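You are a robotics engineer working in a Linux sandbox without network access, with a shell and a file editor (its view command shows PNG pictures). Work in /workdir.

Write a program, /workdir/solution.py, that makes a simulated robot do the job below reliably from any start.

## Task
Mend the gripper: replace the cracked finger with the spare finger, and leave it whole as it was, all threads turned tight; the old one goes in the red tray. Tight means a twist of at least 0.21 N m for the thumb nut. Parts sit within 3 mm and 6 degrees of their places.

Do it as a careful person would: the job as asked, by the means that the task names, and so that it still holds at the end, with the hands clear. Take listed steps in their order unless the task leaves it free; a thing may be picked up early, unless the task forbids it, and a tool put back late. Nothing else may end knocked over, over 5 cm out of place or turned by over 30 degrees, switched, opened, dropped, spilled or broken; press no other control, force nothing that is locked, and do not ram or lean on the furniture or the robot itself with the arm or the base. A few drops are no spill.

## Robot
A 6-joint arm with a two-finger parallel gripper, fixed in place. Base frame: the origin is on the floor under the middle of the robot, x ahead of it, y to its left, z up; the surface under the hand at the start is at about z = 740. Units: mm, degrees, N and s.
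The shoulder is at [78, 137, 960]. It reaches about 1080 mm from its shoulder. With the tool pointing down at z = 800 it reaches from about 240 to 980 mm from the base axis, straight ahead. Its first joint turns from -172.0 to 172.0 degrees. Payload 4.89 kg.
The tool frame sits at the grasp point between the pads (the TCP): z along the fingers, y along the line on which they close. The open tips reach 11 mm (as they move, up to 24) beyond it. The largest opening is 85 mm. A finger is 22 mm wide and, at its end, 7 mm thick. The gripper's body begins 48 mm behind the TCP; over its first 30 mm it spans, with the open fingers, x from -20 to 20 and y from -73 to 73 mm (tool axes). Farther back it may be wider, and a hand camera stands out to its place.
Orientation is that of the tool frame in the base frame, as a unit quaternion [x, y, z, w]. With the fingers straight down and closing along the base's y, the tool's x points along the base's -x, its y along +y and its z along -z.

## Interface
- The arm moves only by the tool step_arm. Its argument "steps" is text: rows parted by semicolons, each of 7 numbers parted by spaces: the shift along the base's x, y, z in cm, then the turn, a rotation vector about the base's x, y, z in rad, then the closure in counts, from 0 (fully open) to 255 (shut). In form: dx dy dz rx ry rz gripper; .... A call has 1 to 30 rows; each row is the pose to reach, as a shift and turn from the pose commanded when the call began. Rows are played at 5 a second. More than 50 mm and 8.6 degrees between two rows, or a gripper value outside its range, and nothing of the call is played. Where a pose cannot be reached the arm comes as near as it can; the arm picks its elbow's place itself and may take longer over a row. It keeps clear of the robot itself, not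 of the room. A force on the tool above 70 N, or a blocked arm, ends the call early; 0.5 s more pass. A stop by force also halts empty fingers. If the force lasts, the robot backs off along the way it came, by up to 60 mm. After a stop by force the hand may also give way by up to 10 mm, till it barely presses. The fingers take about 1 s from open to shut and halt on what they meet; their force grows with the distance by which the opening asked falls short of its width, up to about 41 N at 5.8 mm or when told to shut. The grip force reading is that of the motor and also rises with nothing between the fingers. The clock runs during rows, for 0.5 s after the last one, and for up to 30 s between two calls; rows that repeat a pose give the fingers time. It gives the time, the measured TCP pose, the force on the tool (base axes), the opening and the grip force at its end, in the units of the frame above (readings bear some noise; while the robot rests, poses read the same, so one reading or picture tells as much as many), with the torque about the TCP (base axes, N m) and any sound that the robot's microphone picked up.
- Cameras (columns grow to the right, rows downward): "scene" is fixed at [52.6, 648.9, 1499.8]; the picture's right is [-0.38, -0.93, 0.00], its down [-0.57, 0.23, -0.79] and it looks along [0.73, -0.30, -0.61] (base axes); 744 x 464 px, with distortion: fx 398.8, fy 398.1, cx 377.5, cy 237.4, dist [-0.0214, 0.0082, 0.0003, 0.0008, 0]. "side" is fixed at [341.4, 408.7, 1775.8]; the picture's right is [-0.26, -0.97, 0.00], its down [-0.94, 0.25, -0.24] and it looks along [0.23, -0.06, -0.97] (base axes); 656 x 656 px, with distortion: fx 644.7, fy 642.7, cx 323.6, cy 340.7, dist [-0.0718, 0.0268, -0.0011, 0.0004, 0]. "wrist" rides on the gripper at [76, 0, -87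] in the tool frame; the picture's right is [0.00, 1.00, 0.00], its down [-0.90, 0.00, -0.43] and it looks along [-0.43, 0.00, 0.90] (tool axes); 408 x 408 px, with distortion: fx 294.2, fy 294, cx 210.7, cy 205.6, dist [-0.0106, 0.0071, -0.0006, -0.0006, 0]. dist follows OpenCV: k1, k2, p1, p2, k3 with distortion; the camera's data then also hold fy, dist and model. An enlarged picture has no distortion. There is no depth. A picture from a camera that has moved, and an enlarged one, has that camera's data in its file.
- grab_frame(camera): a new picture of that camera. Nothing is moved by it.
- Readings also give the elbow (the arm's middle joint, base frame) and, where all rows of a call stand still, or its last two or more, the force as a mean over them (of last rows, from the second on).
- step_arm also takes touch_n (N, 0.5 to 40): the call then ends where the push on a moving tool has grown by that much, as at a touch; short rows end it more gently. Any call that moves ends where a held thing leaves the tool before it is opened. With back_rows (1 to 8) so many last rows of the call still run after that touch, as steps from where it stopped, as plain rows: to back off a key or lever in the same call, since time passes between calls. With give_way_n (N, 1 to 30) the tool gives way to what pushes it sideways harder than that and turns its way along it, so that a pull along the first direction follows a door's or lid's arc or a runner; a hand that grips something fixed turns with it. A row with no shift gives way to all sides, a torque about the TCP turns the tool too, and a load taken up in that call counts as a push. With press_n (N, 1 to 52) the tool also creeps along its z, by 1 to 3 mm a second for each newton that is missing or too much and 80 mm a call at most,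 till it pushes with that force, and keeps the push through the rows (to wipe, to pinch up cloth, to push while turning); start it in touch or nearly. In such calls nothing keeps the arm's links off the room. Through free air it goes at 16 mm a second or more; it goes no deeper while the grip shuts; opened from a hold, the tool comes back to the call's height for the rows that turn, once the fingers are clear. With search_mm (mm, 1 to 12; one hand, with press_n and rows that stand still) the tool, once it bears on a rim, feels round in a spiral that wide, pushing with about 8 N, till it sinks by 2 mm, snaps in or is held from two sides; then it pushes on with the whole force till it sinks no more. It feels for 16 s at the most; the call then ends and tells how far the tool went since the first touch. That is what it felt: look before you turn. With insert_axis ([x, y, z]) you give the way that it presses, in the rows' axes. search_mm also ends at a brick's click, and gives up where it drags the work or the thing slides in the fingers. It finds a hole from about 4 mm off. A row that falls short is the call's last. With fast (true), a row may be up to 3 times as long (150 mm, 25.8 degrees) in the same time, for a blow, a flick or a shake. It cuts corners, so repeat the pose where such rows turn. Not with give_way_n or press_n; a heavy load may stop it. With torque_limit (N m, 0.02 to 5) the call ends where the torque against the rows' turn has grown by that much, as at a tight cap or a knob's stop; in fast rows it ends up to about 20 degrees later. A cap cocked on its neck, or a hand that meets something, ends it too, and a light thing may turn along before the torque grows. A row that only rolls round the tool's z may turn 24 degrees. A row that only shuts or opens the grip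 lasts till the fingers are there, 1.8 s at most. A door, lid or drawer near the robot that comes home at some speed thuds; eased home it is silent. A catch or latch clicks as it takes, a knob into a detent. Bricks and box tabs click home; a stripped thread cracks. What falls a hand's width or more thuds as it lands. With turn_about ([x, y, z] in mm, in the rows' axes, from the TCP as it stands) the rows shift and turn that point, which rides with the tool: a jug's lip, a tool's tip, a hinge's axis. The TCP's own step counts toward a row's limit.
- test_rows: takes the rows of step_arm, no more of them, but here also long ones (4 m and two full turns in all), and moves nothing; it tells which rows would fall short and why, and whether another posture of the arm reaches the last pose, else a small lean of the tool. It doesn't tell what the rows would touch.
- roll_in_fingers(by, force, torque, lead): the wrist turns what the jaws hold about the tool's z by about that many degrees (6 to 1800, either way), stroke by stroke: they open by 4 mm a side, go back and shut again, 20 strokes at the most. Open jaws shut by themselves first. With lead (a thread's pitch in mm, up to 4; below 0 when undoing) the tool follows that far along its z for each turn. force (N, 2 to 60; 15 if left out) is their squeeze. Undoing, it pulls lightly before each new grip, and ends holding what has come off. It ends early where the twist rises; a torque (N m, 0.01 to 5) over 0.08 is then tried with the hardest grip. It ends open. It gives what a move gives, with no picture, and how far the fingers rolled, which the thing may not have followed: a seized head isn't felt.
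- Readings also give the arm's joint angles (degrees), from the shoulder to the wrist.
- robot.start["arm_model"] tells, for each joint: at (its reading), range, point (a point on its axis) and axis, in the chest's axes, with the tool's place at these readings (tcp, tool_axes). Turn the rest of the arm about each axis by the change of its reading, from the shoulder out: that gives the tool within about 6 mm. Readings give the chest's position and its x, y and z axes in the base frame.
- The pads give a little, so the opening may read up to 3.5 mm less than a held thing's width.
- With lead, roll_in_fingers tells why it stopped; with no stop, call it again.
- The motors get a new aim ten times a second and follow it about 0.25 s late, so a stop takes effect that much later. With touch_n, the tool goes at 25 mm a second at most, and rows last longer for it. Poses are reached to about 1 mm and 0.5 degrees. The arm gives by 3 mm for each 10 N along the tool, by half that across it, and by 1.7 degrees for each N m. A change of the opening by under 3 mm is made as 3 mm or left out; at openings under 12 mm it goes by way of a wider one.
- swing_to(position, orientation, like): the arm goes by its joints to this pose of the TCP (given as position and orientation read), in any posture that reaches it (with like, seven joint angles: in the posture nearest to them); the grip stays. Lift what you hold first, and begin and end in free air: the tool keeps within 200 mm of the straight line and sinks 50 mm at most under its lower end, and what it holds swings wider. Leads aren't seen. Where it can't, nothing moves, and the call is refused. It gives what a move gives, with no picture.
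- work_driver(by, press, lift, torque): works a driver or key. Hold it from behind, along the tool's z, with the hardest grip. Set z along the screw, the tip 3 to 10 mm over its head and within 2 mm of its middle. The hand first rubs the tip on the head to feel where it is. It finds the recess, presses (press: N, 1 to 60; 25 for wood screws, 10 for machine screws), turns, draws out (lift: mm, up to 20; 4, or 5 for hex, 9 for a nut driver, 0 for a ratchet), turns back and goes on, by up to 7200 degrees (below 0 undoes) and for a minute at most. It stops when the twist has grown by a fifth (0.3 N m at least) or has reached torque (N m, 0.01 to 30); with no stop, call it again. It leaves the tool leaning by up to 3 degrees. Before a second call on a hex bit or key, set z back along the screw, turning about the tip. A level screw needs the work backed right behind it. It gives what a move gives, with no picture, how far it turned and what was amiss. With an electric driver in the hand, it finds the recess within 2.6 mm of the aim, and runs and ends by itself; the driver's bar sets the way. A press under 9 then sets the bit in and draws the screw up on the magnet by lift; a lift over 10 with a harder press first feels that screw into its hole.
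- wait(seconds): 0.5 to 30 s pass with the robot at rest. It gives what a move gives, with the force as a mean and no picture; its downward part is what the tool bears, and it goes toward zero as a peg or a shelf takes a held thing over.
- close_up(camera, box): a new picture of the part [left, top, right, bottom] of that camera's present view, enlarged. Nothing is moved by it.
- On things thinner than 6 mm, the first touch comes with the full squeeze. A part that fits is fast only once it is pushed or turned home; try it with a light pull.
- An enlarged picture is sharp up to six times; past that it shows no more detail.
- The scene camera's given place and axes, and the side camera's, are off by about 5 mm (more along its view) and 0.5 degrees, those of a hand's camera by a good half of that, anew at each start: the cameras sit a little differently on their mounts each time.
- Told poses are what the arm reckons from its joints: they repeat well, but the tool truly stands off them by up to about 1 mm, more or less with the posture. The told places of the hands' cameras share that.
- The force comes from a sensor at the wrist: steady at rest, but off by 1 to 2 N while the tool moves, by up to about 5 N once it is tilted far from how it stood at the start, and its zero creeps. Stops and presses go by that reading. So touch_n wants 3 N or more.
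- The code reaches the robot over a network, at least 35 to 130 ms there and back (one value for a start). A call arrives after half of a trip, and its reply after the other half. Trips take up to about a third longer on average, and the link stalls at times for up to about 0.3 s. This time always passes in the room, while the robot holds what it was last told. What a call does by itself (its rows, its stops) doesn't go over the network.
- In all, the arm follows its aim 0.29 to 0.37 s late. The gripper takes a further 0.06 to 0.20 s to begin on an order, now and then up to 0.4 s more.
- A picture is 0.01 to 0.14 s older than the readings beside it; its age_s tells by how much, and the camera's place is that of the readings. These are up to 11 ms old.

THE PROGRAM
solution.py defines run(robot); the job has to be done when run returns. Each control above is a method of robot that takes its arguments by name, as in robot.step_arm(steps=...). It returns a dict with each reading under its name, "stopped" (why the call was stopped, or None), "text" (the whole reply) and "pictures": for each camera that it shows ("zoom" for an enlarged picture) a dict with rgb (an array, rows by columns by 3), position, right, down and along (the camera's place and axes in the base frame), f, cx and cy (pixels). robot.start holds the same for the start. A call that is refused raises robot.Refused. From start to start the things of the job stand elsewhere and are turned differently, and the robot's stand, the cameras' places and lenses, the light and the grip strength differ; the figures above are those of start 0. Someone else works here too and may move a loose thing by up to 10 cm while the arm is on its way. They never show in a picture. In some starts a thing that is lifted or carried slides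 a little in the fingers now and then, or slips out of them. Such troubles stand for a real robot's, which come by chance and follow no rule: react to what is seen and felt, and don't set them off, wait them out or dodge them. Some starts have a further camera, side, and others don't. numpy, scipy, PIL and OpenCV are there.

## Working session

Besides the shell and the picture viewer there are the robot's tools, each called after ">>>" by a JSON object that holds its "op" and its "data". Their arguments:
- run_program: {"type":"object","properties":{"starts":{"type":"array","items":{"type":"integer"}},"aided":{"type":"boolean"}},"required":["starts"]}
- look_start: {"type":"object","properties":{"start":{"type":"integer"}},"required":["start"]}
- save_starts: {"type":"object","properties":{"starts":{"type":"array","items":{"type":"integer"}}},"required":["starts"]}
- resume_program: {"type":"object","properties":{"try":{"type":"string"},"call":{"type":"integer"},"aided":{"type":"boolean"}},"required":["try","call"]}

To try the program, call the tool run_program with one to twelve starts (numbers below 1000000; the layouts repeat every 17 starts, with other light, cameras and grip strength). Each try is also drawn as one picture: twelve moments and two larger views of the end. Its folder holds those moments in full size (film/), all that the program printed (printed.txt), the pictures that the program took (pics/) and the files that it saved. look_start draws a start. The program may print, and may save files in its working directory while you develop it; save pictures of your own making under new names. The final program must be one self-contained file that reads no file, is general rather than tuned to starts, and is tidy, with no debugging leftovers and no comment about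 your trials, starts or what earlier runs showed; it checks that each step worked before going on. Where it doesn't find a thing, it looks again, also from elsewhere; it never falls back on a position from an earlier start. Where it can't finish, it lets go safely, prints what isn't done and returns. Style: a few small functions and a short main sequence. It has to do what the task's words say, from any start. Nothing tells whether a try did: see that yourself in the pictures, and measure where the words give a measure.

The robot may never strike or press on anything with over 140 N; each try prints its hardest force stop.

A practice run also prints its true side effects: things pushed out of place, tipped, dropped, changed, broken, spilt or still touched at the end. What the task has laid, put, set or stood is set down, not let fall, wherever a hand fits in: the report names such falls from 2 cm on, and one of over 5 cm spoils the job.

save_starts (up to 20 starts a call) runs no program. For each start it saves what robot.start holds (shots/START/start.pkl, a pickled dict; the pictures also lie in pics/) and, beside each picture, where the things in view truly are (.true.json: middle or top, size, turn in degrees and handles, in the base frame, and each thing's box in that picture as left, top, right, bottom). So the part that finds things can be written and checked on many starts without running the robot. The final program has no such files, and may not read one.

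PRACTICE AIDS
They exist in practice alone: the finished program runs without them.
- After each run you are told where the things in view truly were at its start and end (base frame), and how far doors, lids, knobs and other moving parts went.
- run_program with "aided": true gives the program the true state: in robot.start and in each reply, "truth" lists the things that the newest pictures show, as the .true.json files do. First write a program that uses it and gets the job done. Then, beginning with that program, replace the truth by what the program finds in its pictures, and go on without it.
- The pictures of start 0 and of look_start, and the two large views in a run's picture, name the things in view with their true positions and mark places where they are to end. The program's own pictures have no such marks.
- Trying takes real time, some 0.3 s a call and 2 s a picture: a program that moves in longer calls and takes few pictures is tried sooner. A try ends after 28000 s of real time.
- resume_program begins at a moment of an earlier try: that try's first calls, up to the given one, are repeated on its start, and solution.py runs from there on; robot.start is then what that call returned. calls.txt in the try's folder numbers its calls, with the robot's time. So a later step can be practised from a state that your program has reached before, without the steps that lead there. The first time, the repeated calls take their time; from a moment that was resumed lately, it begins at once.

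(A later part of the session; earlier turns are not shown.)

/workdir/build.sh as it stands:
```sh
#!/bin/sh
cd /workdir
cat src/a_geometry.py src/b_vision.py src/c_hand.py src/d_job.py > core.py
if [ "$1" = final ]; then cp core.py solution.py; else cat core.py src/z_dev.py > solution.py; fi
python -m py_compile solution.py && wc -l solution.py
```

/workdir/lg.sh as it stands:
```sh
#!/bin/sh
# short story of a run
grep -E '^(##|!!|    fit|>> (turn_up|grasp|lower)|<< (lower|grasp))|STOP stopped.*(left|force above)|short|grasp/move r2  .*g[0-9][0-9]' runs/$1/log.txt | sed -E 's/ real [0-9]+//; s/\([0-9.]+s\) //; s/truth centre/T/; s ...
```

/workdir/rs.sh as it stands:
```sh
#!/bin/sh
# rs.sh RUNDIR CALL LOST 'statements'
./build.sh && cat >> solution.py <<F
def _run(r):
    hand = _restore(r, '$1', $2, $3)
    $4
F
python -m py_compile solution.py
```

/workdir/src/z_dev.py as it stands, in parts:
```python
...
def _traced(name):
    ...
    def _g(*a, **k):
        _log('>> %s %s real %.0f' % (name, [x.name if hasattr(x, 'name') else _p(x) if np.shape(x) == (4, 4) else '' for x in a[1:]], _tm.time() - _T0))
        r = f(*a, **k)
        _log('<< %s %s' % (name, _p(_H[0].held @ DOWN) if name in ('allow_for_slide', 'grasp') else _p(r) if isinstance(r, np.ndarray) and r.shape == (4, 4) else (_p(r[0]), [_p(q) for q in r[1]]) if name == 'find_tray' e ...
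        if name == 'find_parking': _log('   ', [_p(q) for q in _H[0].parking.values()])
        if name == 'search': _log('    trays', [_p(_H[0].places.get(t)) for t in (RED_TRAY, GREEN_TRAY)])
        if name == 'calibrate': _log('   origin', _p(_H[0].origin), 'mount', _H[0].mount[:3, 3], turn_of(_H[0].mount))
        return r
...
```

```bash
cd /workdir && sed -i "s/_p(x) if np.shape(x) == (4, 4) else '' for x/_p(x) if getattr(x, 'shape', 0) == (4, 4) else 'plain %s w%d %s' % (x.plain, x.width, _p(x.tool @ DOWN)) if isinstance(x, Grip) else '' for x/" src/z_dev.py && grep -E "fit|trays|\[\[|^    \[" runs/020_start15/log.txt | cut -c1-300; ./rs.sh 017_start15 160 PLATE 'hand.places.update({NUTS[1]: at(110,-120)}); find_parking(hand); insist(hand, take_off, PLATE); insist(hand, take_off, NUTS[0]); insist(hand, take_off, NUTS[1])'
```

```text
    ['[0.00 -260.00 0.00 | yaw 180.00 zx 0.00 zy 0.00]', '[-132.00 -180.00 0.00 | yaw 180.00 zx 0.00 zy 0.00]', '[-42.00 -178.00 0.00 | yaw 180.00 zx 0.00 zy 0.00]', '[110.00 -184.00 0.00 | yaw 180.00 zx 0.00 zy 0.00]', '[-132.00 -180.00 0.00 | yaw 180.00 zx 0.00 zy 0.00]']
    fit keeper plate [7.70 -116.40 23.15 | yaw -2.67 zx 0.93 zy -12.00] tilt 168 agree [0.72 0.7  0.79] (7.5s) truth centre [   8.06 -118.36   17.  ] yaw -3 tilt 167 z [ 0. 35.]
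    trays ['[-195.71 33.07 0.00 | yaw 121.43 zx 0.00 zy 0.00]', '[233.84 -114.22 0.00 | yaw 2.49 zx 0.00 zy 0.00]']
1188 solution.py
```

>>> {"op": "resume_program", "data": {"try": "017_start15", "call": 160, "aided": true}}

```text
start 15: the program ran to its end; ended at 876 s after 167 calls; force stops 0; side effects: none; picture: runs/021_start15/film.png
truly, at the start (base frame, mm): blue finger middle [640.0, 430.0, 820.0], turned -90.0 degrees; blue finger middle [640.0, 365.0, 820.0], turned -90.0 degrees; blue finger middle [640.0, 300.0, 820.0], turned -90.0 degrees; spare finger middle [525.0, 65.0, 772.0], turned -88.0 degrees; blue finger middle [640.0, 170.0, 820.0], turned -90.0 degrees; keeper plate middle [640.0, 300.0, 809.0], turned -90.0 degrees; thumb nut middle [640.0, 478.0, 815.0], turned -90.0 degrees; thumb nut middle [640.0, 122.0, 815.0], turned -90.0 degrees; cracked finger middle [640.0, 235.0, 820.0], turned -90.0 degrees
truly, at the end (base frame, mm): blue finger middle [640.0, 430.0, 820.0], turned -91.0 degrees; blue finger middle [640.0, 365.0, 820.0], turned -90.0 degrees; blue finger middle [640.0, 300.0, 820.0], turned -90.0 degrees; spare finger middle [525.0, 65.0, 772.0], turned -88.0 degrees; blue finger middle [640.0, 170.0, 820.0], turned -90.0 degrees; keeper plate middle [380.0, 301.0, 747.0], turned 90.0 degrees; thumb nut middle [461.0, 337.0, 749.0], turned -112.0 degrees; thumb nut middle [456.0, 190.0, 749.0], turned -94.0 degrees; cracked finger middle [640.0, 235.0, 820.0], turned -90.0 degrees; green tray middle [525.0, 65.0, 750.0], turned -88.0 degrees; red tray middle [674.0, 495.0, 750.0], turned 31.0 degrees
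calls 167 sim 875.9 real 444
```

```bash
cd /workdir && ./lg.sh 021_start15 150 | cut -c1-150; grep -A14 ">> turn_over" runs/021_start15/log.txt | grep -E "turn_over/move|release" | cut -c1-220 | head -8
```

```text
 fit plate [7.6 -116.5 23.2 | yaw -2.7 zx 1.0 zy -11.0] tilt 169 [0.7 0.6 0.8] T [ 8.0 -118.3 17. ] yaw -3 tilt 167 z [ 0. 35.]
>> turn_up ['plate', '[7.6 -116.5 23.2 | yaw -2.7 zx 1.0 zy -11.0]', 'plain True w48 [7.6 -115.7 30.7 | yaw 177.2 zx -1.0 zy 11.0]']
>> grasp ['plate', '[7.6 -116.5 23.2 | yaw -2.7 zx 1.0 zy -11.0]', '[7.5 -115.2 33.3 | yaw -2.7 zx 1.0 zy -11.0]', '']
29 t540 turn_up/grasp/move r2 [8.1 -115.6 33.6 | yaw 177.1 zx -1.1 zy 11.0] w48.0 g42 
<< grasp [-0.1 -0.6 10.1 | yaw 180.0 zx -0.0 zy -0.0]
>> lower ['[-0.0 -260.0 14.0 | yaw -0.0 zx 0.0 zy 0.0]', '']
<< lower 3.7
>> grasp ['plate', '[-0.0 -260.0 14.0 | yaw -0.0 zx 0.0 zy 0.0]', '[193.7 -260.0 26.3 | yaw 180.0 zx -45.0 zy 0.0]', '']
42 t571 turn_over/grasp/move r2 [193.4 -259.8 25.9 | yaw -0.2 zx 45.3 zy -0.1] w42.0 g43 
<< grasp [128.2 0.0 145.7 | yaw -0.0 zx 45.0 zy -0.0]
 fit plate [-9.2 -259.9 -1.4 | yaw 0.2 zx 0.0 zy 0.6] tilt 1 [0.8 0.8 0.8] T [ -8.9 -260.3 7. ] yaw -180 tilt 0 z [ 0. 14.]
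>> grasp ['plate', '[-9.2 -259.9 -1.4 | yaw -179.7 zx 0.0 zy 0.6]', '[-9.2 -259.7 22.6 | yaw 0.2 zx -0.0 zy -0.6]', '']
65 t634 fetch/grasp/move r2 [-8.3 -259.6 23.2 | yaw -179.3 zx -0.0 zy 0.6] w48.0 g41 
<< grasp [0.0 -0.0 24.0 | yaw -0.0 zx 0.0 zy 0.0]
>> lower ['[0.0 -260.0 0.0 | yaw 180.0 zx 0.0 zy 0.0]', '']
<< lower -0.5
 fit nut None tilt -1 [0.1] T [-108.9 -121.3 9. ] yaw -145 tilt 180 z [ 0. 18.]
 fit nut [-108.6 -121.0 18.0 | yaw -90.4 zx -0.0 zy 0.1] tilt 180 [0.8 0.9 0.8] T [-108.9 -121.3 9. ] yaw -145 tilt 180 z [ 0. 18.]
>> turn_up ['nut', '[-108.6 -121.0 18.0 | yaw -90.4 zx -0.0 zy 0.1]', 'plain True w30 [-103.1 -121.0 28.6 | yaw 180.0 zx 30.0 zy -0.0]']
>> grasp ['nut', '[-108.6 -121.0 18.0 | yaw -90.4 zx -0.0 zy 0.1]', '[-99.2 -121.0 28.6 | yaw -0.0 zx -30.0 zy 0.0]', '']
94 t700 turn_up/grasp/move r2 [-99.2 -121.0 28.9 | yaw -179.9 zx 29.6 zy 0.0] w29.6 g38 
<< grasp [-2.8 0.0 13.9 | yaw -89.6 zx -29.9 zy 0.1]
>> lower ['[-138.0 -180.0 14.7 | yaw -89.8 zx 89.8 zy 0.1]', '']
<< lower 1.1
 fit nut [-138.3 -181.9 13.8 | yaw 115.3 zx 89.3 zy -0.5] tilt 90 [0.9 0.9 0.7] T [-128.9 -182.3 14. ] yaw -90 tilt 90 z [-6. 33.]
>> turn_up ['nut', '[-138.3 -181.9 13.8 | yaw 115.3 zx 89.3 zy -0.5]', 'plain True w30 [-120.8 -182.0 27.6 | yaw 179.4 zx 30.0 zy -0.2]']
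>> grasp ['nut', '[-138.3 -181.9 13.8 | yaw 115.3 zx 89.3 zy -0.5]', '[-114.2 -182.1 27.6 | yaw -0.5 zx -30.0 zy 0.2]', '']
121 t769 turn_up/grasp/move r2 [-113.7 -181.8 28.4 | yaw 179.1 zx 30.0 zy -0.4] w27.6 g42 
<< grasp [-13.9 -0.0 24.0 | yaw 178.6 zx -60.3 zy 0.0]
>> lower ['[-126.0 -180.0 0.0 | yaw 0.6 zx 0.3 zy 0.0]', '']
<< lower 1.2
 fit nut [-125.7 -180.1 0.1 | yaw -0.2 zx -0.6 zy -0.4] tilt 1 [0.9 0.9 0.9] T [-125.9 -180.3 9. ] yaw -23 tilt 0 z [ 0. 18.]
>> grasp ['nut', '[-125.7 -180.1 0.1 | yaw 179.7 zx -0.6 zy -0.4]', '[-126.0 -180.3 26.6 | yaw -0.2 zx 0.6 zy 0.4]', '']
148 t836 fetch/grasp/move r2 [-126.2 -180.3 27.3 | yaw 179.8 zx -1.1 zy -0.3] w27.6 g42 
<< grasp [-0.0 0.0 26.4 | yaw -0.0 zx 0.0 zy -0.0]
>> lower ['[-36.0 -178.0 0.0 | yaw 180.0 zx 0.0 zy 0.0]', '']
<< lower 0.8
 fit nut [109.8 -121.0 -0.3 | yaw -0.9 zx 0.0 zy 0.0] tilt 0 [0.9] T [ 109.0 -121.3 9. ] yaw -5 tilt 0 z [ 0. 18.]
>> grasp ['nut', '[109.8 -121.0 -0.3 | yaw 179.0 zx 0.0 zy 0.0]', '[109.8 -121.0 25.9 | yaw -0.9 zx 0.0 zy 0.0]', '']
162 t865 fetch/grasp/move r2 [109.9 -121.2 26.0 | yaw 179.1 zx -0.1 zy 0.0] w29.6 g38 
<< grasp [-0.0 0.0 26.2 | yaw -0.0 zx 0.0 zy -0.0]
>> lower ['[110.0 -184.0 0.0 | yaw 180.0 zx 0.0 zy 0.0]', '']
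<< lower -0.0
!! calls 167 sim 875.9
43 t578 turn_up/turn_over/move r30  [122.07 -260.05 401.90 | yaw 0.11 zx -43.07 zy -0.47] F[-1.1, -1.8, 1.3] M[0.57, -0.13, 0.09] w42.0 g43  
44 t585 turn_up/turn_over/move r30  [-191.23 -259.89 30.30 | yaw 0.01 zx -1.78 zy -0.00] F[-0.3, 0.0, 1.0] M[-0.3, -0.08, 0.01] w42.0 g43  
45 t587 turn_over/release/move r6  [-191.23 -259.89 75.30 | yaw 0.01 zx -1.46 zy -0.00] F[0.3, -0.1, 0.0] M[0.07, 0.03, 0.0] w59.6 g0  
```

```bash
cd /workdir && ./build.sh && cat x_drop.py >> solution.py
```

```text
1188 solution.py
```

>>> {"op": "run_program", "data": {"starts": [12,13,16,4,11,3,5,6], "aided": true}}

```text
start 12: the program ran to its end; ended at 810 s after 302 calls; force stops 0; side effects: none; picture: runs/022_start12/film.png
truly, at the start (base frame, mm): blue finger middle [740.0, 480.0, 820.0], turned -90.0 degrees; blue finger middle [740.0, 415.0, 820.0], turned -90.0 degrees; blue finger middle [740.0, 350.0, 820.0], turned -90.0 degrees; spare finger middle [675.0, 125.0, 772.0], turned -52.0 degrees; blue finger middle [740.0, 220.0, 820.0], turned -90.0 degrees; keeper plate middle [740.0, 350.0, 809.0], turned -90.0 degrees; thumb nut middle [740.0, 528.0, 815.0], turned -90.0 degrees; thumb nut middle [740.0, 172.0, 815.0], turned -90.0 degrees; cracked finger middle [740.0, 285.0, 820.0], turned -90.0 degrees; red tray top [663.0, 571.0, 744.0], turned 88.0 degrees; green tray middle [675.0, 125.0, 750.0], turned -52.0 degrees
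truly, at the end (base frame, mm): blue finger middle [740.0, 480.0, 820.0], turned -90.0 degrees; blue finger middle [740.0, 415.0, 820.0], turned -90.0 degrees; blue finger middle [740.0, 350.0, 820.0], turned -90.0 degrees; spare finger middle [681.0, 148.0, 772.0], turned -79.0 degrees; blue finger middle [740.0, 220.0, 820.0], turned -90.0 degrees; keeper plate middle [740.0, 350.0, 809.0], turned -90.0 degrees; thumb nut middle [620.0, 461.0, 749.0], turned 147.0 degrees; thumb nut middle [637.0, 168.0, 758.0], turned -15.0 degrees; cracked finger middle [740.0, 285.0, 820.0], turned -90.0 degrees; red tray top [663.0, 570.0, 744.0], turned 88.0 degrees; green tray middle [670.0, 135.0, 750.0], turned -54.0 degrees
Setback: the left thumb nut did not get to its place.
Setback: the right thumb nut did not get to its place.
Setback: the right thumb nut could not be gripped.
Setback: the right thumb nut could not be gripped.
Setback: the right thumb nut could not be gripped.
Setback: the right thumb nut could not be gripped.
Setback: the right thumb nut could not be gripped.
Stopped: it went wrong too often. Not done: take off the right thumb nut, take off the keeper plate, discard the cracked finger, put on the spare finger, put on the keeper plate, screw on the left thumb nut, screw on the right thumb nut.
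calls 302 sim 809.7 real 876

start 13: the program ran to its end; ended at 893 s after 325 calls; force stops 0; side effects: none; picture: runs/022_start13/film.png
truly, at the start (base frame, mm): blue finger middle [380.0, -640.0, 820.0], turned 180.0 degrees; blue finger middle [315.0, -640.0, 820.0], turned 180.0 degrees; blue finger middle [250.0, -640.0, 820.0], turned 180.0 degrees; spare finger middle [48.0, -515.0, 772.0], turned -149.0 degrees; blue finger middle [120.0, -640.0, 820.0], turned 180.0 degrees; keeper plate middle [250.0, -640.0, 809.0], turned 180.0 degrees; thumb nut middle [428.0, -640.0, 815.0], turned -180.0 degrees; thumb nut middle [72.0, -640.0, 815.0], turned -180.0 degrees; cracked finger middle [185.0, -640.0, 820.0], turned 180.0 degrees; red tray top [464.0, -625.0, 744.0], turned 144.0 degrees
truly, at the end (base frame, mm): blue finger middle [380.0, -640.0, 820.0], turned -180.0 degrees; blue finger middle [315.0, -640.0, 820.0], turned 180.0 degrees; blue finger middle [250.0, -640.0, 820.0], turned -179.0 degrees; spare finger middle [47.0, -514.0, 772.0], turned -148.0 degrees; blue finger middle [120.0, -640.0, 820.0], turned 180.0 degrees; keeper plate middle [249.0, -557.0, 762.0], turned 176.0 degrees; thumb nut middle [348.0, -521.0, 749.0], turned -101.0 degrees; thumb nut middle [161.0, -472.0, 749.0], turned -23.0 degrees; cracked finger middle [185.0, -640.0, 820.0], turned -180.0 degrees; red tray top [464.0, -624.0, 744.0], turned 143.0 degrees; green tray middle [47.0, -514.0, 750.0], turned -148.0 degrees; red tray middle [464.0, -624.0, 750.0], turned 143.0 degrees; leaflet middle [225.0, -916.0, 873.0], turned -170.0 degrees
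Setback: the left thumb nut did not get to its place.
Setback: the right thumb nut did not get to its place.
Setback: the keeper plate did not get to its place.
Setback: the keeper plate could not be gripped.
Setback: the keeper plate could not be gripped.
Setback: the keeper plate could not be gripped.
Setback: the keeper plate could not be gripped.
Setback: the keeper plate could not be gripped.
Stopped: it went wrong too often. Not done: take off the keeper plate, discard the cracked finger, put on the spare finger, put on the keeper plate, screw on the left thumb nut, screw on the right thumb nut.
calls 325 sim 893.2 real 951

start 16: the program ran to its end; ended at 724 s after 262 calls; force stops 0; side effects: none; picture: runs/022_start16/film.png
truly, at the start (base frame, mm): blue finger middle [640.0, 430.0, 820.0], turned -90.0 degrees; blue finger middle [640.0, 365.0, 820.0], turned -90.0 degrees; blue finger middle [640.0, 300.0, 820.0], turned -90.0 degrees; spare finger middle [542.0, 35.0, 772.0], turned -116.0 degrees; blue finger middle [640.0, 170.0, 820.0], turned -90.0 degrees; keeper plate middle [640.0, 300.0, 809.0], turned -90.0 degrees; thumb nut middle [640.0, 478.0, 815.0], turned -90.0 degrees; thumb nut middle [640.0, 122.0, 815.0], turned -90.0 degrees; cracked finger middle [640.0, 235.0, 820.0], turned -90.0 degrees; red tray top [714.0, 520.0, 744.0], turned -96.0 degrees; green tray middle [542.0, 35.0, 750.0], turned -116.0 degrees
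truly, at the end (base frame, mm): blue finger middle [640.0, 430.0, 820.0], turned -90.0 degrees; blue finger middle [640.0, 365.0, 820.0], turned -90.0 degrees; blue finger middle [640.0, 300.0, 820.0], turned -90.0 degrees; spare finger middle [542.0, 35.0, 772.0], turned -116.0 degrees; blue finger middle [640.0, 170.0, 820.0], turned -90.0 degrees; keeper plate middle [640.0, 300.0, 809.0], turned -90.0 degrees; thumb nut middle [520.0, 411.0, 749.0], turned -112.0 degrees; thumb nut middle [642.0, 173.0, 752.0], turned 88.0 degrees; cracked finger middle [640.0, 235.0, 820.0], turned -90.0 degrees; red tray top [714.0, 520.0, 744.0], turned -96.0 degrees; red tray middle [714.0, 520.0, 750.0], turned -96.0 degrees
Setback: the left thumb nut did not get to its place.
Setback: the right thumb nut did not get to its place.
Stopped: the right thumb nut was not found. Not done: take off the right thumb nut, take off the keeper plate, discard the cracked finger, put on the spare finger, put on the keeper plate, screw on the left thumb nut, screw on the right thumb nut.
calls 262 sim 723.7 real 795

start 4: the program ran to its end; ended at 804 s after 297 calls; force stops 0; side effects: none; picture: runs/022_start4/film.png
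truly, at the start (base frame, mm): blue finger middle [640.0, 480.0, 820.0], turned -90.0 degrees; blue finger middle [640.0, 415.0, 820.0], turned -90.0 degrees; blue finger middle [640.0, 350.0, 820.0], turned -90.0 degrees; spare finger middle [750.0, 72.0, 772.0], turned -123.0 degrees; blue finger middle [640.0, 220.0, 820.0], turned -90.0 degrees; keeper plate middle [640.0, 350.0, 809.0], turned -90.0 degrees; thumb nut middle [640.0, 528.0, 815.0], turned -90.0 degrees; thumb nut middle [640.0, 172.0, 815.0], turned -90.0 degrees; cracked finger middle [640.0, 285.0, 820.0], turned -90.0 degrees; red tray top [545.0, 543.0, 744.0], turned 94.0 degrees
truly, at the end (base frame, mm): blue finger middle [640.0, 480.0, 820.0], turned -90.0 degrees; blue finger middle [640.0, 415.0, 820.0], turned -90.0 degrees; blue finger middle [640.0, 350.0, 820.0], turned -90.0 degrees; spare finger middle [750.0, 72.0, 772.0], turned -123.0 degrees; blue finger middle [640.0, 220.0, 820.0], turned -90.0 degrees; keeper plate middle [640.0, 350.0, 809.0], turned -90.0 degrees; thumb nut middle [457.0, 438.0, 749.0], turned 1.0 degrees; thumb nut middle [604.0, 241.0, 749.0], turned -123.0 degrees; cracked finger middle [640.0, 285.0, 820.0], turned -90.0 degrees; red tray top [524.0, 539.0, 744.0], turned 91.0 degrees; green tray middle [750.0, 72.0, 750.0], turned -123.0 degrees; red tray middle [524.0, 539.0, 750.0], turned 91.0 degrees; leaflet middle [866.0, 441.0, 873.0], turned -90.0 degrees
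Setback: the left thumb nut did not get to its place.
Setback: the right thumb nut did not get to its place.
Setback: the right thumb nut could not be gripped.
Setback: the right thumb nut could not be gripped.
Setback: the right thumb nut could not be gripped.
Setback: the right thumb nut could not be gripped.
Setback: the right thumb nut could not be gripped.
Stopped: it went wrong too often. Not done: take off the right thumb nut, take off the keeper plate, discard the cracked finger, put on the spare finger, put on the keeper plate, screw on the left thumb nut, screw on the right thumb nut.
calls 297 sim 803.7 real 838

start 11: the program ran to its end; ended at 1417 s after 550 calls; force stops 0; side effects: none; picture: runs/022_start11/film.png
truly, at the start (base frame, mm): blue finger middle [640.0, 380.0, 820.0], turned -90.0 degrees; blue finger middle [640.0, 315.0, 820.0], turned -90.0 degrees; blue finger middle [640.0, 250.0, 820.0], turned -90.0 degrees; spare finger middle [770.0, -58.0, 772.0], turned -61.0 degrees; blue finger middle [640.0, 120.0, 820.0], turned -90.0 degrees; keeper plate middle [640.0, 250.0, 809.0], turned -90.0 degrees; thumb nut middle [640.0, 428.0, 815.0], turned -90.0 degrees; thumb nut middle [640.0, 72.0, 815.0], turned -90.0 degrees; cracked finger middle [640.0, 185.0, 820.0], turned -90.0 degrees; red tray top [602.0, 467.0, 744.0], turned 67.0 degrees; leaflet middle [858.0, 322.0, 873.0], turned -91.0 degrees; green tray middle [770.0, -58.0, 750.0], turned -61.0 degrees; red tray middle [602.0, 467.0, 750.0], turned 67.0 degrees
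truly, at the end (base frame, mm): blue finger middle [640.0, 380.0, 820.0], turned -90.0 degrees; blue finger middle [640.0, 315.0, 820.0], turned -90.0 degrees; blue finger middle [640.0, 250.0, 820.0], turned -90.0 degrees; spare finger middle [640.0, 185.0, 820.0], turned -90.0 degrees; blue finger middle [640.0, 120.0, 820.0], turned -90.0 degrees; keeper plate middle [563.0, 248.0, 759.0], turned -91.0 degrees; thumb nut middle [521.0, 361.0, 749.0], turned 149.0 degrees; thumb nut middle [464.0, 149.0, 749.0], turned -9.0 degrees; cracked finger middle [588.0, 472.0, 772.0], turned 157.0 degrees; red tray top [602.0, 467.0, 744.0], turned 67.0 degrees; red tray middle [602.0, 467.0, 750.0], turned 67.0 degrees; leaflet middle [858.0, 322.0, 873.0], turned -91.0 degrees; green tray middle [770.0, -58.0, 750.0], turned -61.0 degrees
Setback: the left thumb nut did not get to its place.
Setback: the right thumb nut did not get to its place.
Setback: the keeper plate did not get to its place.
Setback: the cracked finger did not get to its place.
Setback: the spare finger did not get to its place.
Setback: the keeper plate did not get to its place.
Setback: the keeper plate could not be gripped.
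Setback: the keeper plate could not be gripped.
Setback: the keeper plate could not be gripped.
Setback: the keeper plate could not be gripped.
Setback: the keeper plate could not be gripped.
Stopped: it went wrong too often. Not done: put on the keeper plate, screw on the left thumb nut, screw on the right thumb nut.
calls 550 sim 1417.2 real 1450

start 3: the program ran to its end; ended at 1071 s after 410 calls; force stops 0; side effects: none; picture: runs/022_start3/film.png
truly, at the start (base frame, mm): blue finger middle [640.0, 580.0, 820.0], turned -90.0 degrees; blue finger middle [640.0, 515.0, 820.0], turned -90.0 degrees; blue finger middle [640.0, 450.0, 820.0], turned -90.0 degrees; spare finger middle [569.0, 235.0, 772.0], turned -98.0 degrees; blue finger middle [640.0, 320.0, 820.0], turned -90.0 degrees; keeper plate middle [640.0, 450.0, 809.0], turned -90.0 degrees; thumb nut middle [640.0, 628.0, 815.0], turned -90.0 degrees; thumb nut middle [640.0, 272.0, 815.0], turned -90.0 degrees; cracked finger middle [640.0, 385.0, 820.0], turned -90.0 degrees; red tray top [610.0, 722.0, 744.0], turned 87.0 degrees; green tray middle [569.0, 235.0, 750.0], turned -98.0 degrees
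truly, at the end (base frame, mm): blue finger middle [640.0, 580.0, 820.0], turned -90.0 degrees; blue finger middle [640.0, 515.0, 820.0], turned -90.0 degrees; blue finger middle [640.0, 450.0, 820.0], turned -90.0 degrees; spare finger middle [573.0, 195.0, 772.0], turned -115.0 degrees; blue finger middle [640.0, 320.0, 820.0], turned -90.0 degrees; keeper plate middle [550.0, 446.0, 760.0], turned -96.0 degrees; thumb nut middle [519.0, 560.0, 749.0], turned -158.0 degrees; thumb nut middle [523.0, 346.0, 749.0], turned -142.0 degrees; cracked finger middle [640.0, 385.0, 820.0], turned -90.0 degrees; red tray top [610.0, 722.0, 744.0], turned 87.0 degrees; green tray middle [569.0, 234.0, 750.0], turned -98.0 degrees; leaflet middle [857.0, 457.0, 873.0], turned -96.0 degrees; red tray middle [610.0, 722.0, 750.0], turned 87.0 degrees
Setback: the left thumb nut did not get to its place.
Setback: the right thumb nut did not get to its place.
Setback: the keeper plate did not get to its place.
Setback: the keeper plate could not be gripped.
Setback: the keeper plate could not be gripped.
Setback: the keeper plate could not be gripped.
Setback: the keeper plate could not be gripped.
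Setback: the keeper plate could not be gripped.
Stopped: it went wrong too often. Not done: take off the keeper plate, discard the cracked finger, put on the spare finger, put on the keeper plate, screw on the left thumb nut, screw on the right thumb nut.
calls 410 sim 1070.6 real 1122

start 5: the program ran to its end; ended at 1452 s after 521 calls; force stops 0; side effects: finger cracked is still touched; picture: runs/022_start5/film.png
truly, at the start (base frame, mm): blue finger middle [740.0, 530.0, 820.0], turned -90.0 degrees; blue finger middle [740.0, 465.0, 820.0], turned -90.0 degrees; blue finger middle [740.0, 400.0, 820.0], turned -90.0 degrees; spare finger middle [666.0, 113.0, 772.0], turned -85.0 degrees; blue finger middle [740.0, 270.0, 820.0], turned -90.0 degrees; keeper plate middle [740.0, 400.0, 809.0], turned -90.0 degrees; thumb nut middle [740.0, 578.0, 815.0], turned -90.0 degrees; thumb nut middle [740.0, 222.0, 815.0], turned -90.0 degrees; cracked finger middle [740.0, 335.0, 820.0], turned -90.0 degrees; red tray top [765.0, 635.0, 744.0], turned 156.0 degrees; green tray middle [666.0, 113.0, 750.0], turned -85.0 degrees
truly, at the end (base frame, mm): blue finger middle [740.0, 530.0, 820.0], turned -90.0 degrees; blue finger middle [740.0, 465.0, 820.0], turned -90.0 degrees; blue finger middle [740.0, 400.0, 820.0], turned -90.0 degrees; spare finger middle [666.0, 113.0, 772.0], turned -85.0 degrees; blue finger middle [740.0, 270.0, 820.0], turned -90.0 degrees; keeper plate middle [480.0, 399.0, 747.0], turned 91.0 degrees; thumb nut middle [616.0, 508.0, 749.0], turned 97.0 degrees; thumb nut middle [618.0, 307.0, 749.0], turned 23.0 degrees; cracked finger middle [772.0, 232.0, 977.0], turned 91.0 degrees; red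 tray top [765.0, 635.0, 744.0], turned 156.0 degrees; green tray middle [666.0, 113.0, 750.0], turned -85.0 degrees; leaflet middle [1004.0, 413.0, 873.0], turned -81.0 degrees; box of shims middle [1129.0, 100.0, 768.0], turned -89.0 degrees
Setback: the left thumb nut did not get to its place.
Setback: the right thumb nut did not get to its place.
Setback: the keeper plate did not get to its place.
Setback: the cracked finger did not get to its place.
Setback: the cracked finger did not get to its place.
Setback: the cracked finger could not be gripped.
Stopped: the cracked finger was not found. Not done: discard the cracked finger, put on the spare finger, put on the keeper plate, screw on the left thumb nut, screw on the right thumb nut.
calls 521 sim 1452.0 real 1666

start 6: the program ran to its end; ended at 850 s after 308 calls; force stops 0; side effects: none; picture: runs/022_start6/film.png
truly, at the start (base frame, mm): blue finger middle [640.0, 530.0, 820.0], turned -90.0 degrees; blue finger middle [640.0, 465.0, 820.0], turned -90.0 degrees; blue finger middle [640.0, 400.0, 820.0], turned -90.0 degrees; spare finger middle [539.0, 232.0, 772.0], turned -111.0 degrees; blue finger middle [640.0, 270.0, 820.0], turned -90.0 degrees; keeper plate middle [640.0, 400.0, 809.0], turned -90.0 degrees; thumb nut middle [640.0, 578.0, 815.0], turned -90.0 degrees; thumb nut middle [640.0, 222.0, 815.0], turned -90.0 degrees; cracked finger middle [640.0, 335.0, 820.0], turned -90.0 degrees; red tray top [663.0, 656.0, 744.0], turned 75.0 degrees
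truly, at the end (base frame, mm): blue finger middle [640.0, 530.0, 820.0], turned -90.0 degrees; blue finger middle [640.0, 465.0, 820.0], turned -90.0 degrees; blue finger middle [640.0, 400.0, 820.0], turned -90.0 degrees; spare finger middle [514.0, 239.0, 772.0], turned -111.0 degrees; blue finger middle [640.0, 270.0, 820.0], turned -90.0 degrees; keeper plate middle [640.0, 401.0, 809.0], turned -90.0 degrees; thumb nut middle [520.0, 510.0, 749.0], turned 113.0 degrees; thumb nut middle [575.0, 222.0, 753.0], turned 133.0 degrees; cracked finger middle [640.0, 335.0, 820.0], turned -90.0 degrees; red tray top [664.0, 656.0, 744.0], turned 76.0 degrees; green tray middle [541.0, 231.0, 750.0], turned -112.0 degrees; leaflet middle [879.0, 425.0, 873.0], turned -94.0 degrees
Setback: the left thumb nut did not get to its place.
Setback: the right thumb nut did not get to its place.
Setback: the right thumb nut could not be gripped.
Setback: the right thumb nut could not be gripped.
Setback: the right thumb nut could not be gripped.
Setback: the right thumb nut could not be gripped.
Setback: the right thumb nut could not be gripped.
Stopped: it went wrong too often. Not done: take off the right thumb nut, take off the keeper plate, discard the cracked finger, put on the spare finger, put on the keeper plate, screw on the left thumb nut, screw on the right thumb nut.
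calls 308 sim 850.3 real 907
```

```bash
cd /workdir; cat > tl.sh <<'E'
#!/bin/sh
# story after the last staged drop
./lg.sh $1 400 | awk '/^## DROP/{buf=""} {buf=buf $0 "\n"} END{printf "%s", buf}' | grep -v "^>> lower\|^<< grasp\|^!! Stopped\|^!! calls" | sed -E "s/^>> turn_up \['[a-z]+', '[^']*', /TU /; s/^>> grasp \['[a-z]+', '[^']*', /G /; s/\.[0-9]//g; s/ \| / /g; s/\[0 0 0\]//" | head -${2:-12} | cut -c1-${3:-130}
E
chmod +x tl.sh; for s in 12 13 4 11; do echo "== $s"; ./tl.sh 022_start$s 11; done
```

```text
== 12
## DROP nut [178 -14 109 yaw -124 zx 0 zy 0]
!! Setback: the nut did not get to its place.
 fit nut [182 -98 18 yaw -112 zx 77 zy -12] tilt 90  T [ 190 -100 18. ] yaw 77 tilt 90 z [-2. 37.]
TU 'plain True w30 [199 -102 32 yaw 167 zx 29 zy -6]']
G '[205 -104 32 yaw -12 zx -29 zy 6]', '']
!! Setback: the nut could not be gripped.
 fit nut [182 -98 18 yaw -123 zx 76 zy -13] tilt 91  T [ 190 -100 18. ] yaw 77 tilt 90 z [-2. 37.]
TU 'plain True w30 [199 -102 32 yaw 166 zx 29 zy -6]']
G '[205 -104 32 yaw -13 zx -29 zy 6]', '']
!! Setback: the nut could not be gripped.
 fit nut [180 -99 18 yaw -106 zx 76 zy -13] tilt 90  T [ 189 -100 18. ] yaw 77 tilt 90 z [-2. 37.]
== 13
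## DROP plate [-0 -15 121 yaw 180 zx 0 zy 0]
!! Setback: the plate did not get to its place.
 fit plate [0 -80 28 yaw -3 zx -0 zy -12] tilt 168  T [ 0 -83 22. ] yaw -4 tilt 167 z [10. 34.]
TU 'plain True w48 [0 -80 39 yaw 176 zx 0 zy 12]']
G '[0 -80 39 yaw -3 zx -0 zy -12]', '']
!! Setback: the plate could not be gripped.
 fit plate [0 -81 27 yaw -3 zx -0 zy -12] tilt 168  T [ 0 -83 22. ] yaw -4 tilt 167 z [10. 34.]
TU 'plain True w48 [0 -80 39 yaw -3 zx 0 zy 12]']
G '[0 -80 39 yaw 176 zx -0 zy -12]', '']
!! Setback: the plate could not be gripped.
 fit plate [0 -81 28 yaw -3 zx -0 zy -9] tilt 170  T [ 0 -83 22. ] yaw -4 tilt 167 z [10. 34.]
== 4
## DROP nut [178 0 109 yaw -124 zx 0 zy 0]
!! Setback: the nut did not get to its place.
 fit nut [109 -35 18 yaw 2 zx -0 zy -0] tilt 180  T [108 -35 9. ] yaw -33 tilt 180 z [ 0. 18.]
TU 'plain False w30 [109 -50 40 yaw 90 zx -0 zy -50]']
G '[109 -50 40 yaw -90 zx 0 zy 50]', '']
!! Setback: the nut could not be gripped.
 fit nut [109 -35 18 yaw -84 zx 0 zy 0] tilt 180  T [108 -35 9. ] yaw -33 tilt 180 z [ 0. 18.]
TU 'plain False w30 [109 -50 39 yaw 90 zx -0 zy -50]']
G '[109 -50 39 yaw -90 zx 0 zy 50]', '']
!! Setback: the nut could not be gripped.
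 fit nut [109 -35 17 yaw -82 zx 0 zy -0] tilt 180  T [108 -35 9. ] yaw -33 tilt 180 z [ 0. 18.]
== 11
## DROP plate [0 -15 121 yaw -179 zx -0 zy -0]
!! Setback: the plate did not get to its place.
 fit plate [1 -76 11 yaw 178 zx 2 zy -3] tilt 5  T [ 1 -76 19. ] yaw -1 tilt 4 z [ 0. 38.]
G '[2 -78 29 yaw -1 zx -2 zy 3]', '']
!! Setback: the plate could not be gripped.
 fit plate [2 -77 11 yaw 178 zx 2 zy -4] tilt 5  T [ 1 -76 19. ] yaw -1 tilt 4 z [ 0. 38.]
G '[2 -78 29 yaw -1 zx -2 zy 4]', '']
!! Setback: the plate could not be gripped.
 fit plate [2 -77 11 yaw 178 zx 3 zy -3] tilt 4  T [ 1 -76 19. ] yaw -1 tilt 4 z [ 0. 38.]
G '[2 -78 29 yaw -1 zx -3 zy 3]', '']
!! Setback: the plate could not be gripped.
```

```bash
cd /workdir && cat > gl.sh <<'E'
#!/bin/sh
# the last calls before each failed grip
grep -B4 "could not be gripped" runs/$1/log.txt | grep -E "grasp/move" | grep -v " r[4-9]  \[" | sed -E "s/ t[0-9]+ [a-z_\/]+ / /; s/\.[0-9]+//g; s/ M\[[^]]*\]//; s/stopped in row/row/; s/; the commanded.*//; s/\{.*\}/T/" | cut -c1-150 | head -${2:-6}
E
chmod +x gl.sh; for s in 12 13 4 11 3 6; do echo "== $s"; ./gl.sh 022_start$s 5; done; for s in 3 6 16 5; do echo "== $s"; ./tl.sh 022_start$s 9; done
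```

```text
== 12
184 r9 T [225 -107 70 | yaw 167 zx 29 zy -7] F[-0, -1, 3] w47 g0 STOP row 3: the force on the tool changed by as much as was asked
213 r10 T [209 -103 38 | yaw 166 zx 29 zy -6] F[0, -1, 3] w47 g0 STOP row 10: the force on the tool changed by as much as was asked
242 r10 T [206 -104 37 | yaw 165 zx 29 zy -6] F[0, -1, 3] w47 g0 STOP row 10: the force on the tool changed by as much as was asked
271 r9 T [203 -106 38 | yaw 165 zx 28 zy -6] F[1, -1, 4] w47 g0 STOP row 9: the force on the tool changed by as much as was asked
300 r10 T [201 -107 38 | yaw 165 zx 29 zy -7] F[0, -1, 2] w47 g0 STOP row 10: the force on the tool changed by as much as was asked
== 13
207 r9 T [1 -68 86 | yaw 175 zx 0 zy 8] F[0, 0, 0] w65 g0 STOP row 3: the force on the tool changed by as much as was asked
237 r9 T [1 -68 86 | yaw -3 zx 0 zy 9] F[0, 0, 0] w65 g0 STOP row 3: the force on the tool changed by as much as was asked
265 r9 T [1 -77 57 | yaw 176 zx 0 zy 9] F[0, 3, 0] w65 g0 STOP row 8: the force on the tool changed by as much as was asked
295 r10 T [1 -68 86 | yaw -4 zx 0 zy 8] F[0, 0, 0] w65 g0 STOP row 3: the force on the tool changed by as much as was asked
323 r9 T [1 -75 59 | yaw 176 zx 0 zy 10] F[1, 1, 1] w65 g0 STOP row 8: the force on the tool changed by as much as was asked
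== 4
178 r10 T [109 -49 39 | yaw 89 zx 0 zy -50] F[0, -1, 0] w47 g0  
179 r2  [109 -49 39 | yaw 89 zx 0 zy -50] F[0, -1, 0] w20 g0  
207 r10 T [109 -49 39 | yaw 89 zx -0 zy -49] F[-0, -1, 0] w47 g0  
208 r2  [109 -49 39 | yaw 89 zx -0 zy -49] F[-0, -1, 0] w20 g0  
236 r9 T [109 -50 39 | yaw 90 zx -0 zy -49] F[-0, -1, 1] w47 g0  
== 11
432 r9 T [2 -78 50 | yaw 178 zx 2 zy -4] F[-0, 0, 1] w65 g0 STOP row 8: the force on the tool changed by as much as was asked
461 r10 T [3 -79 50 | yaw 178 zx 2 zy -4] F[-0, -0, 2] w65 g0 STOP row 8: the force on the tool changed by as much as was asked
490 r10 T [4 -78 50 | yaw 178 zx 2 zy -3] F[0, -0, 2] w65 g1 STOP row 8: the force on the tool changed by as much as was asked
519 r9 T [4 -79 50 | yaw 178 zx 3 zy -4] F[-0, 0, 1] w65 g0 STOP row 7: the force on the tool changed by as much as was asked
548 r9 T [4 -79 49 | yaw 178 zx 3 zy -4] F[-0, 0, 1] w65 g0 STOP row 8: the force on the tool changed by as much as was asked
== 3
292 r10 T [3 -91 38 | yaw 173 zx -3 zy -1] F[-1, -0, 1] w65 g0 STOP row 10: the force on the tool changed by as much as was asked
322 r10 T [3 -90 35 | yaw -6 zx -3 zy -1] F[-2, -0, 0] w65 g0 STOP row 10: the force on the tool changed by as much as was asked
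350 r10 T [3 -91 36 | yaw 173 zx -4 zy -2] F[-2, -0, 3] w66 g0 STOP row 10: the force on the tool changed by as much as was asked
380 r10 T [3 -90 38 | yaw -6 zx -3 zy -1] F[-2, -1, 1] w65 g0 STOP row 10: the force on the tool changed by as much as was asked
408 r9 T [3 -92 33 | yaw 174 zx -3 zy -1] F[-2, -0, 1] w65 g0 STOP row 9: the force on the tool changed by as much as was asked
== 6
190 r10 T [194 -65 45 | yaw -179 zx 29 zy -0] F[-0, 2, 0] w47 g0 STOP row 10: the force on the tool changed by as much as was asked
219 r10 T [194 -65 42 | yaw 179 zx 30 zy -0] F[-1, 0, 0] w47 g0 STOP row 10: the force on the tool changed by as much as was asked
248 r10 T [194 -64 44 | yaw -179 zx 29 zy 0] F[-1, 2, 0] w47 g0 STOP row 9: the force on the tool changed by as much as was asked
277 r10 T [194 -65 41 | yaw 179 zx 30 zy -0] F[-1, 2, 1] w47 g0 STOP row 10: the force on the tool changed by as much as was asked
306 r10 T [194 -65 45 | yaw -179 zx 29 zy -0] F[-1, 2, 1] w48 g0 STOP row 9: the force on the tool changed by as much as was asked
== 3
## DROP plate [0 -59 115 yaw 180 zx 0 zy 0]
!! Setback: the plate did not get to its place.
 fit plate [4 -89 12 yaw 173 zx -3 zy -1] tilt 4  T [ 4 -89 20. ] yaw -6 tilt 4 z [ 1. 39.]
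G '[3 -90 30 yaw -6 zx 3 zy 1]', '']
!! Setback: the plate could not be gripped.
 fit plate [4 -90 12 yaw 173 zx -3 zy -1] tilt 4  T [ 4 -89 20. ] yaw -6 tilt 4 z [ 1. 39.]
G '[3 -90 30 yaw 173 zx 3 zy 1]', '']
!! Setback: the plate could not be gripped.
 fit plate [4 -90 12 yaw 173 zx -3 zy -1] tilt 4  T [ 4 -89 20. ] yaw -6 tilt 4 z [ 1. 39.]
== 6
## DROP nut [170 -80 73 yaw -129 zx 0 zy -0]
!! Setback: the nut did not get to its place.
 fit nut [178 -65 21 yaw -53 zx 0 zy 0] tilt 180  T [177 -64 13. ] yaw -137 tilt 180 z [ 4. 22.]
TU 'plain True w30 [183 -65 32 yaw 180 zx 30 zy -0]']
G '[187 -65 32 yaw -0 zx -30 zy 0]', '']
!! Setback: the nut could not be gripped.
 fit nut [178 -65 21 yaw -178 zx 0 zy 0] tilt 179  T [177 -64 13. ] yaw -137 tilt 180 z [ 4. 22.]
TU 'plain True w30 [183 -65 32 yaw 180 zx 30 zy -0]']
G '[187 -65 32 yaw -0 zx -30 zy 0]', '']
== 16
## DROP nut [178 -42 91 yaw -124 zx -0 zy 0]
!! Setback: the nut did not get to its place.
 fit nut None tilt -1  T [-111 -120 9. ] yaw -22 tilt 0 z [ 0. 18.]
== 5
## DROP finger [65 0 73 yaw 180 zx 0 zy 0]
!! Setback: the finger did not get to its place.
264 t726 set_down/carry/move r14 [55 -66 92 yaw -179 zx 0 zy -0] w3 g0 STOP stopped in row 5: the held thing left the tool; the co
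!! Setback: the finger did not get to its place.
277 t755 look_round/travel/move r19 [-262 -7 268 yaw 48 zx 13 zy -7] w84 g0 ['out of reach, approached as far as the arm can: row 
 fit finger [46 -139 13 yaw 154 zx 25 zy 63] tilt 98  T [ 57 -115 10. ] yaw -26 tilt 98 z [-7. 27.]
TU 'plain False w58 [65 -118 39 yaw 154 zx 43 zy -19]']
G '[65 -118 39 yaw -25 zx -43 zy 19]', '']
!! Setback: the finger could not be gripped.
```

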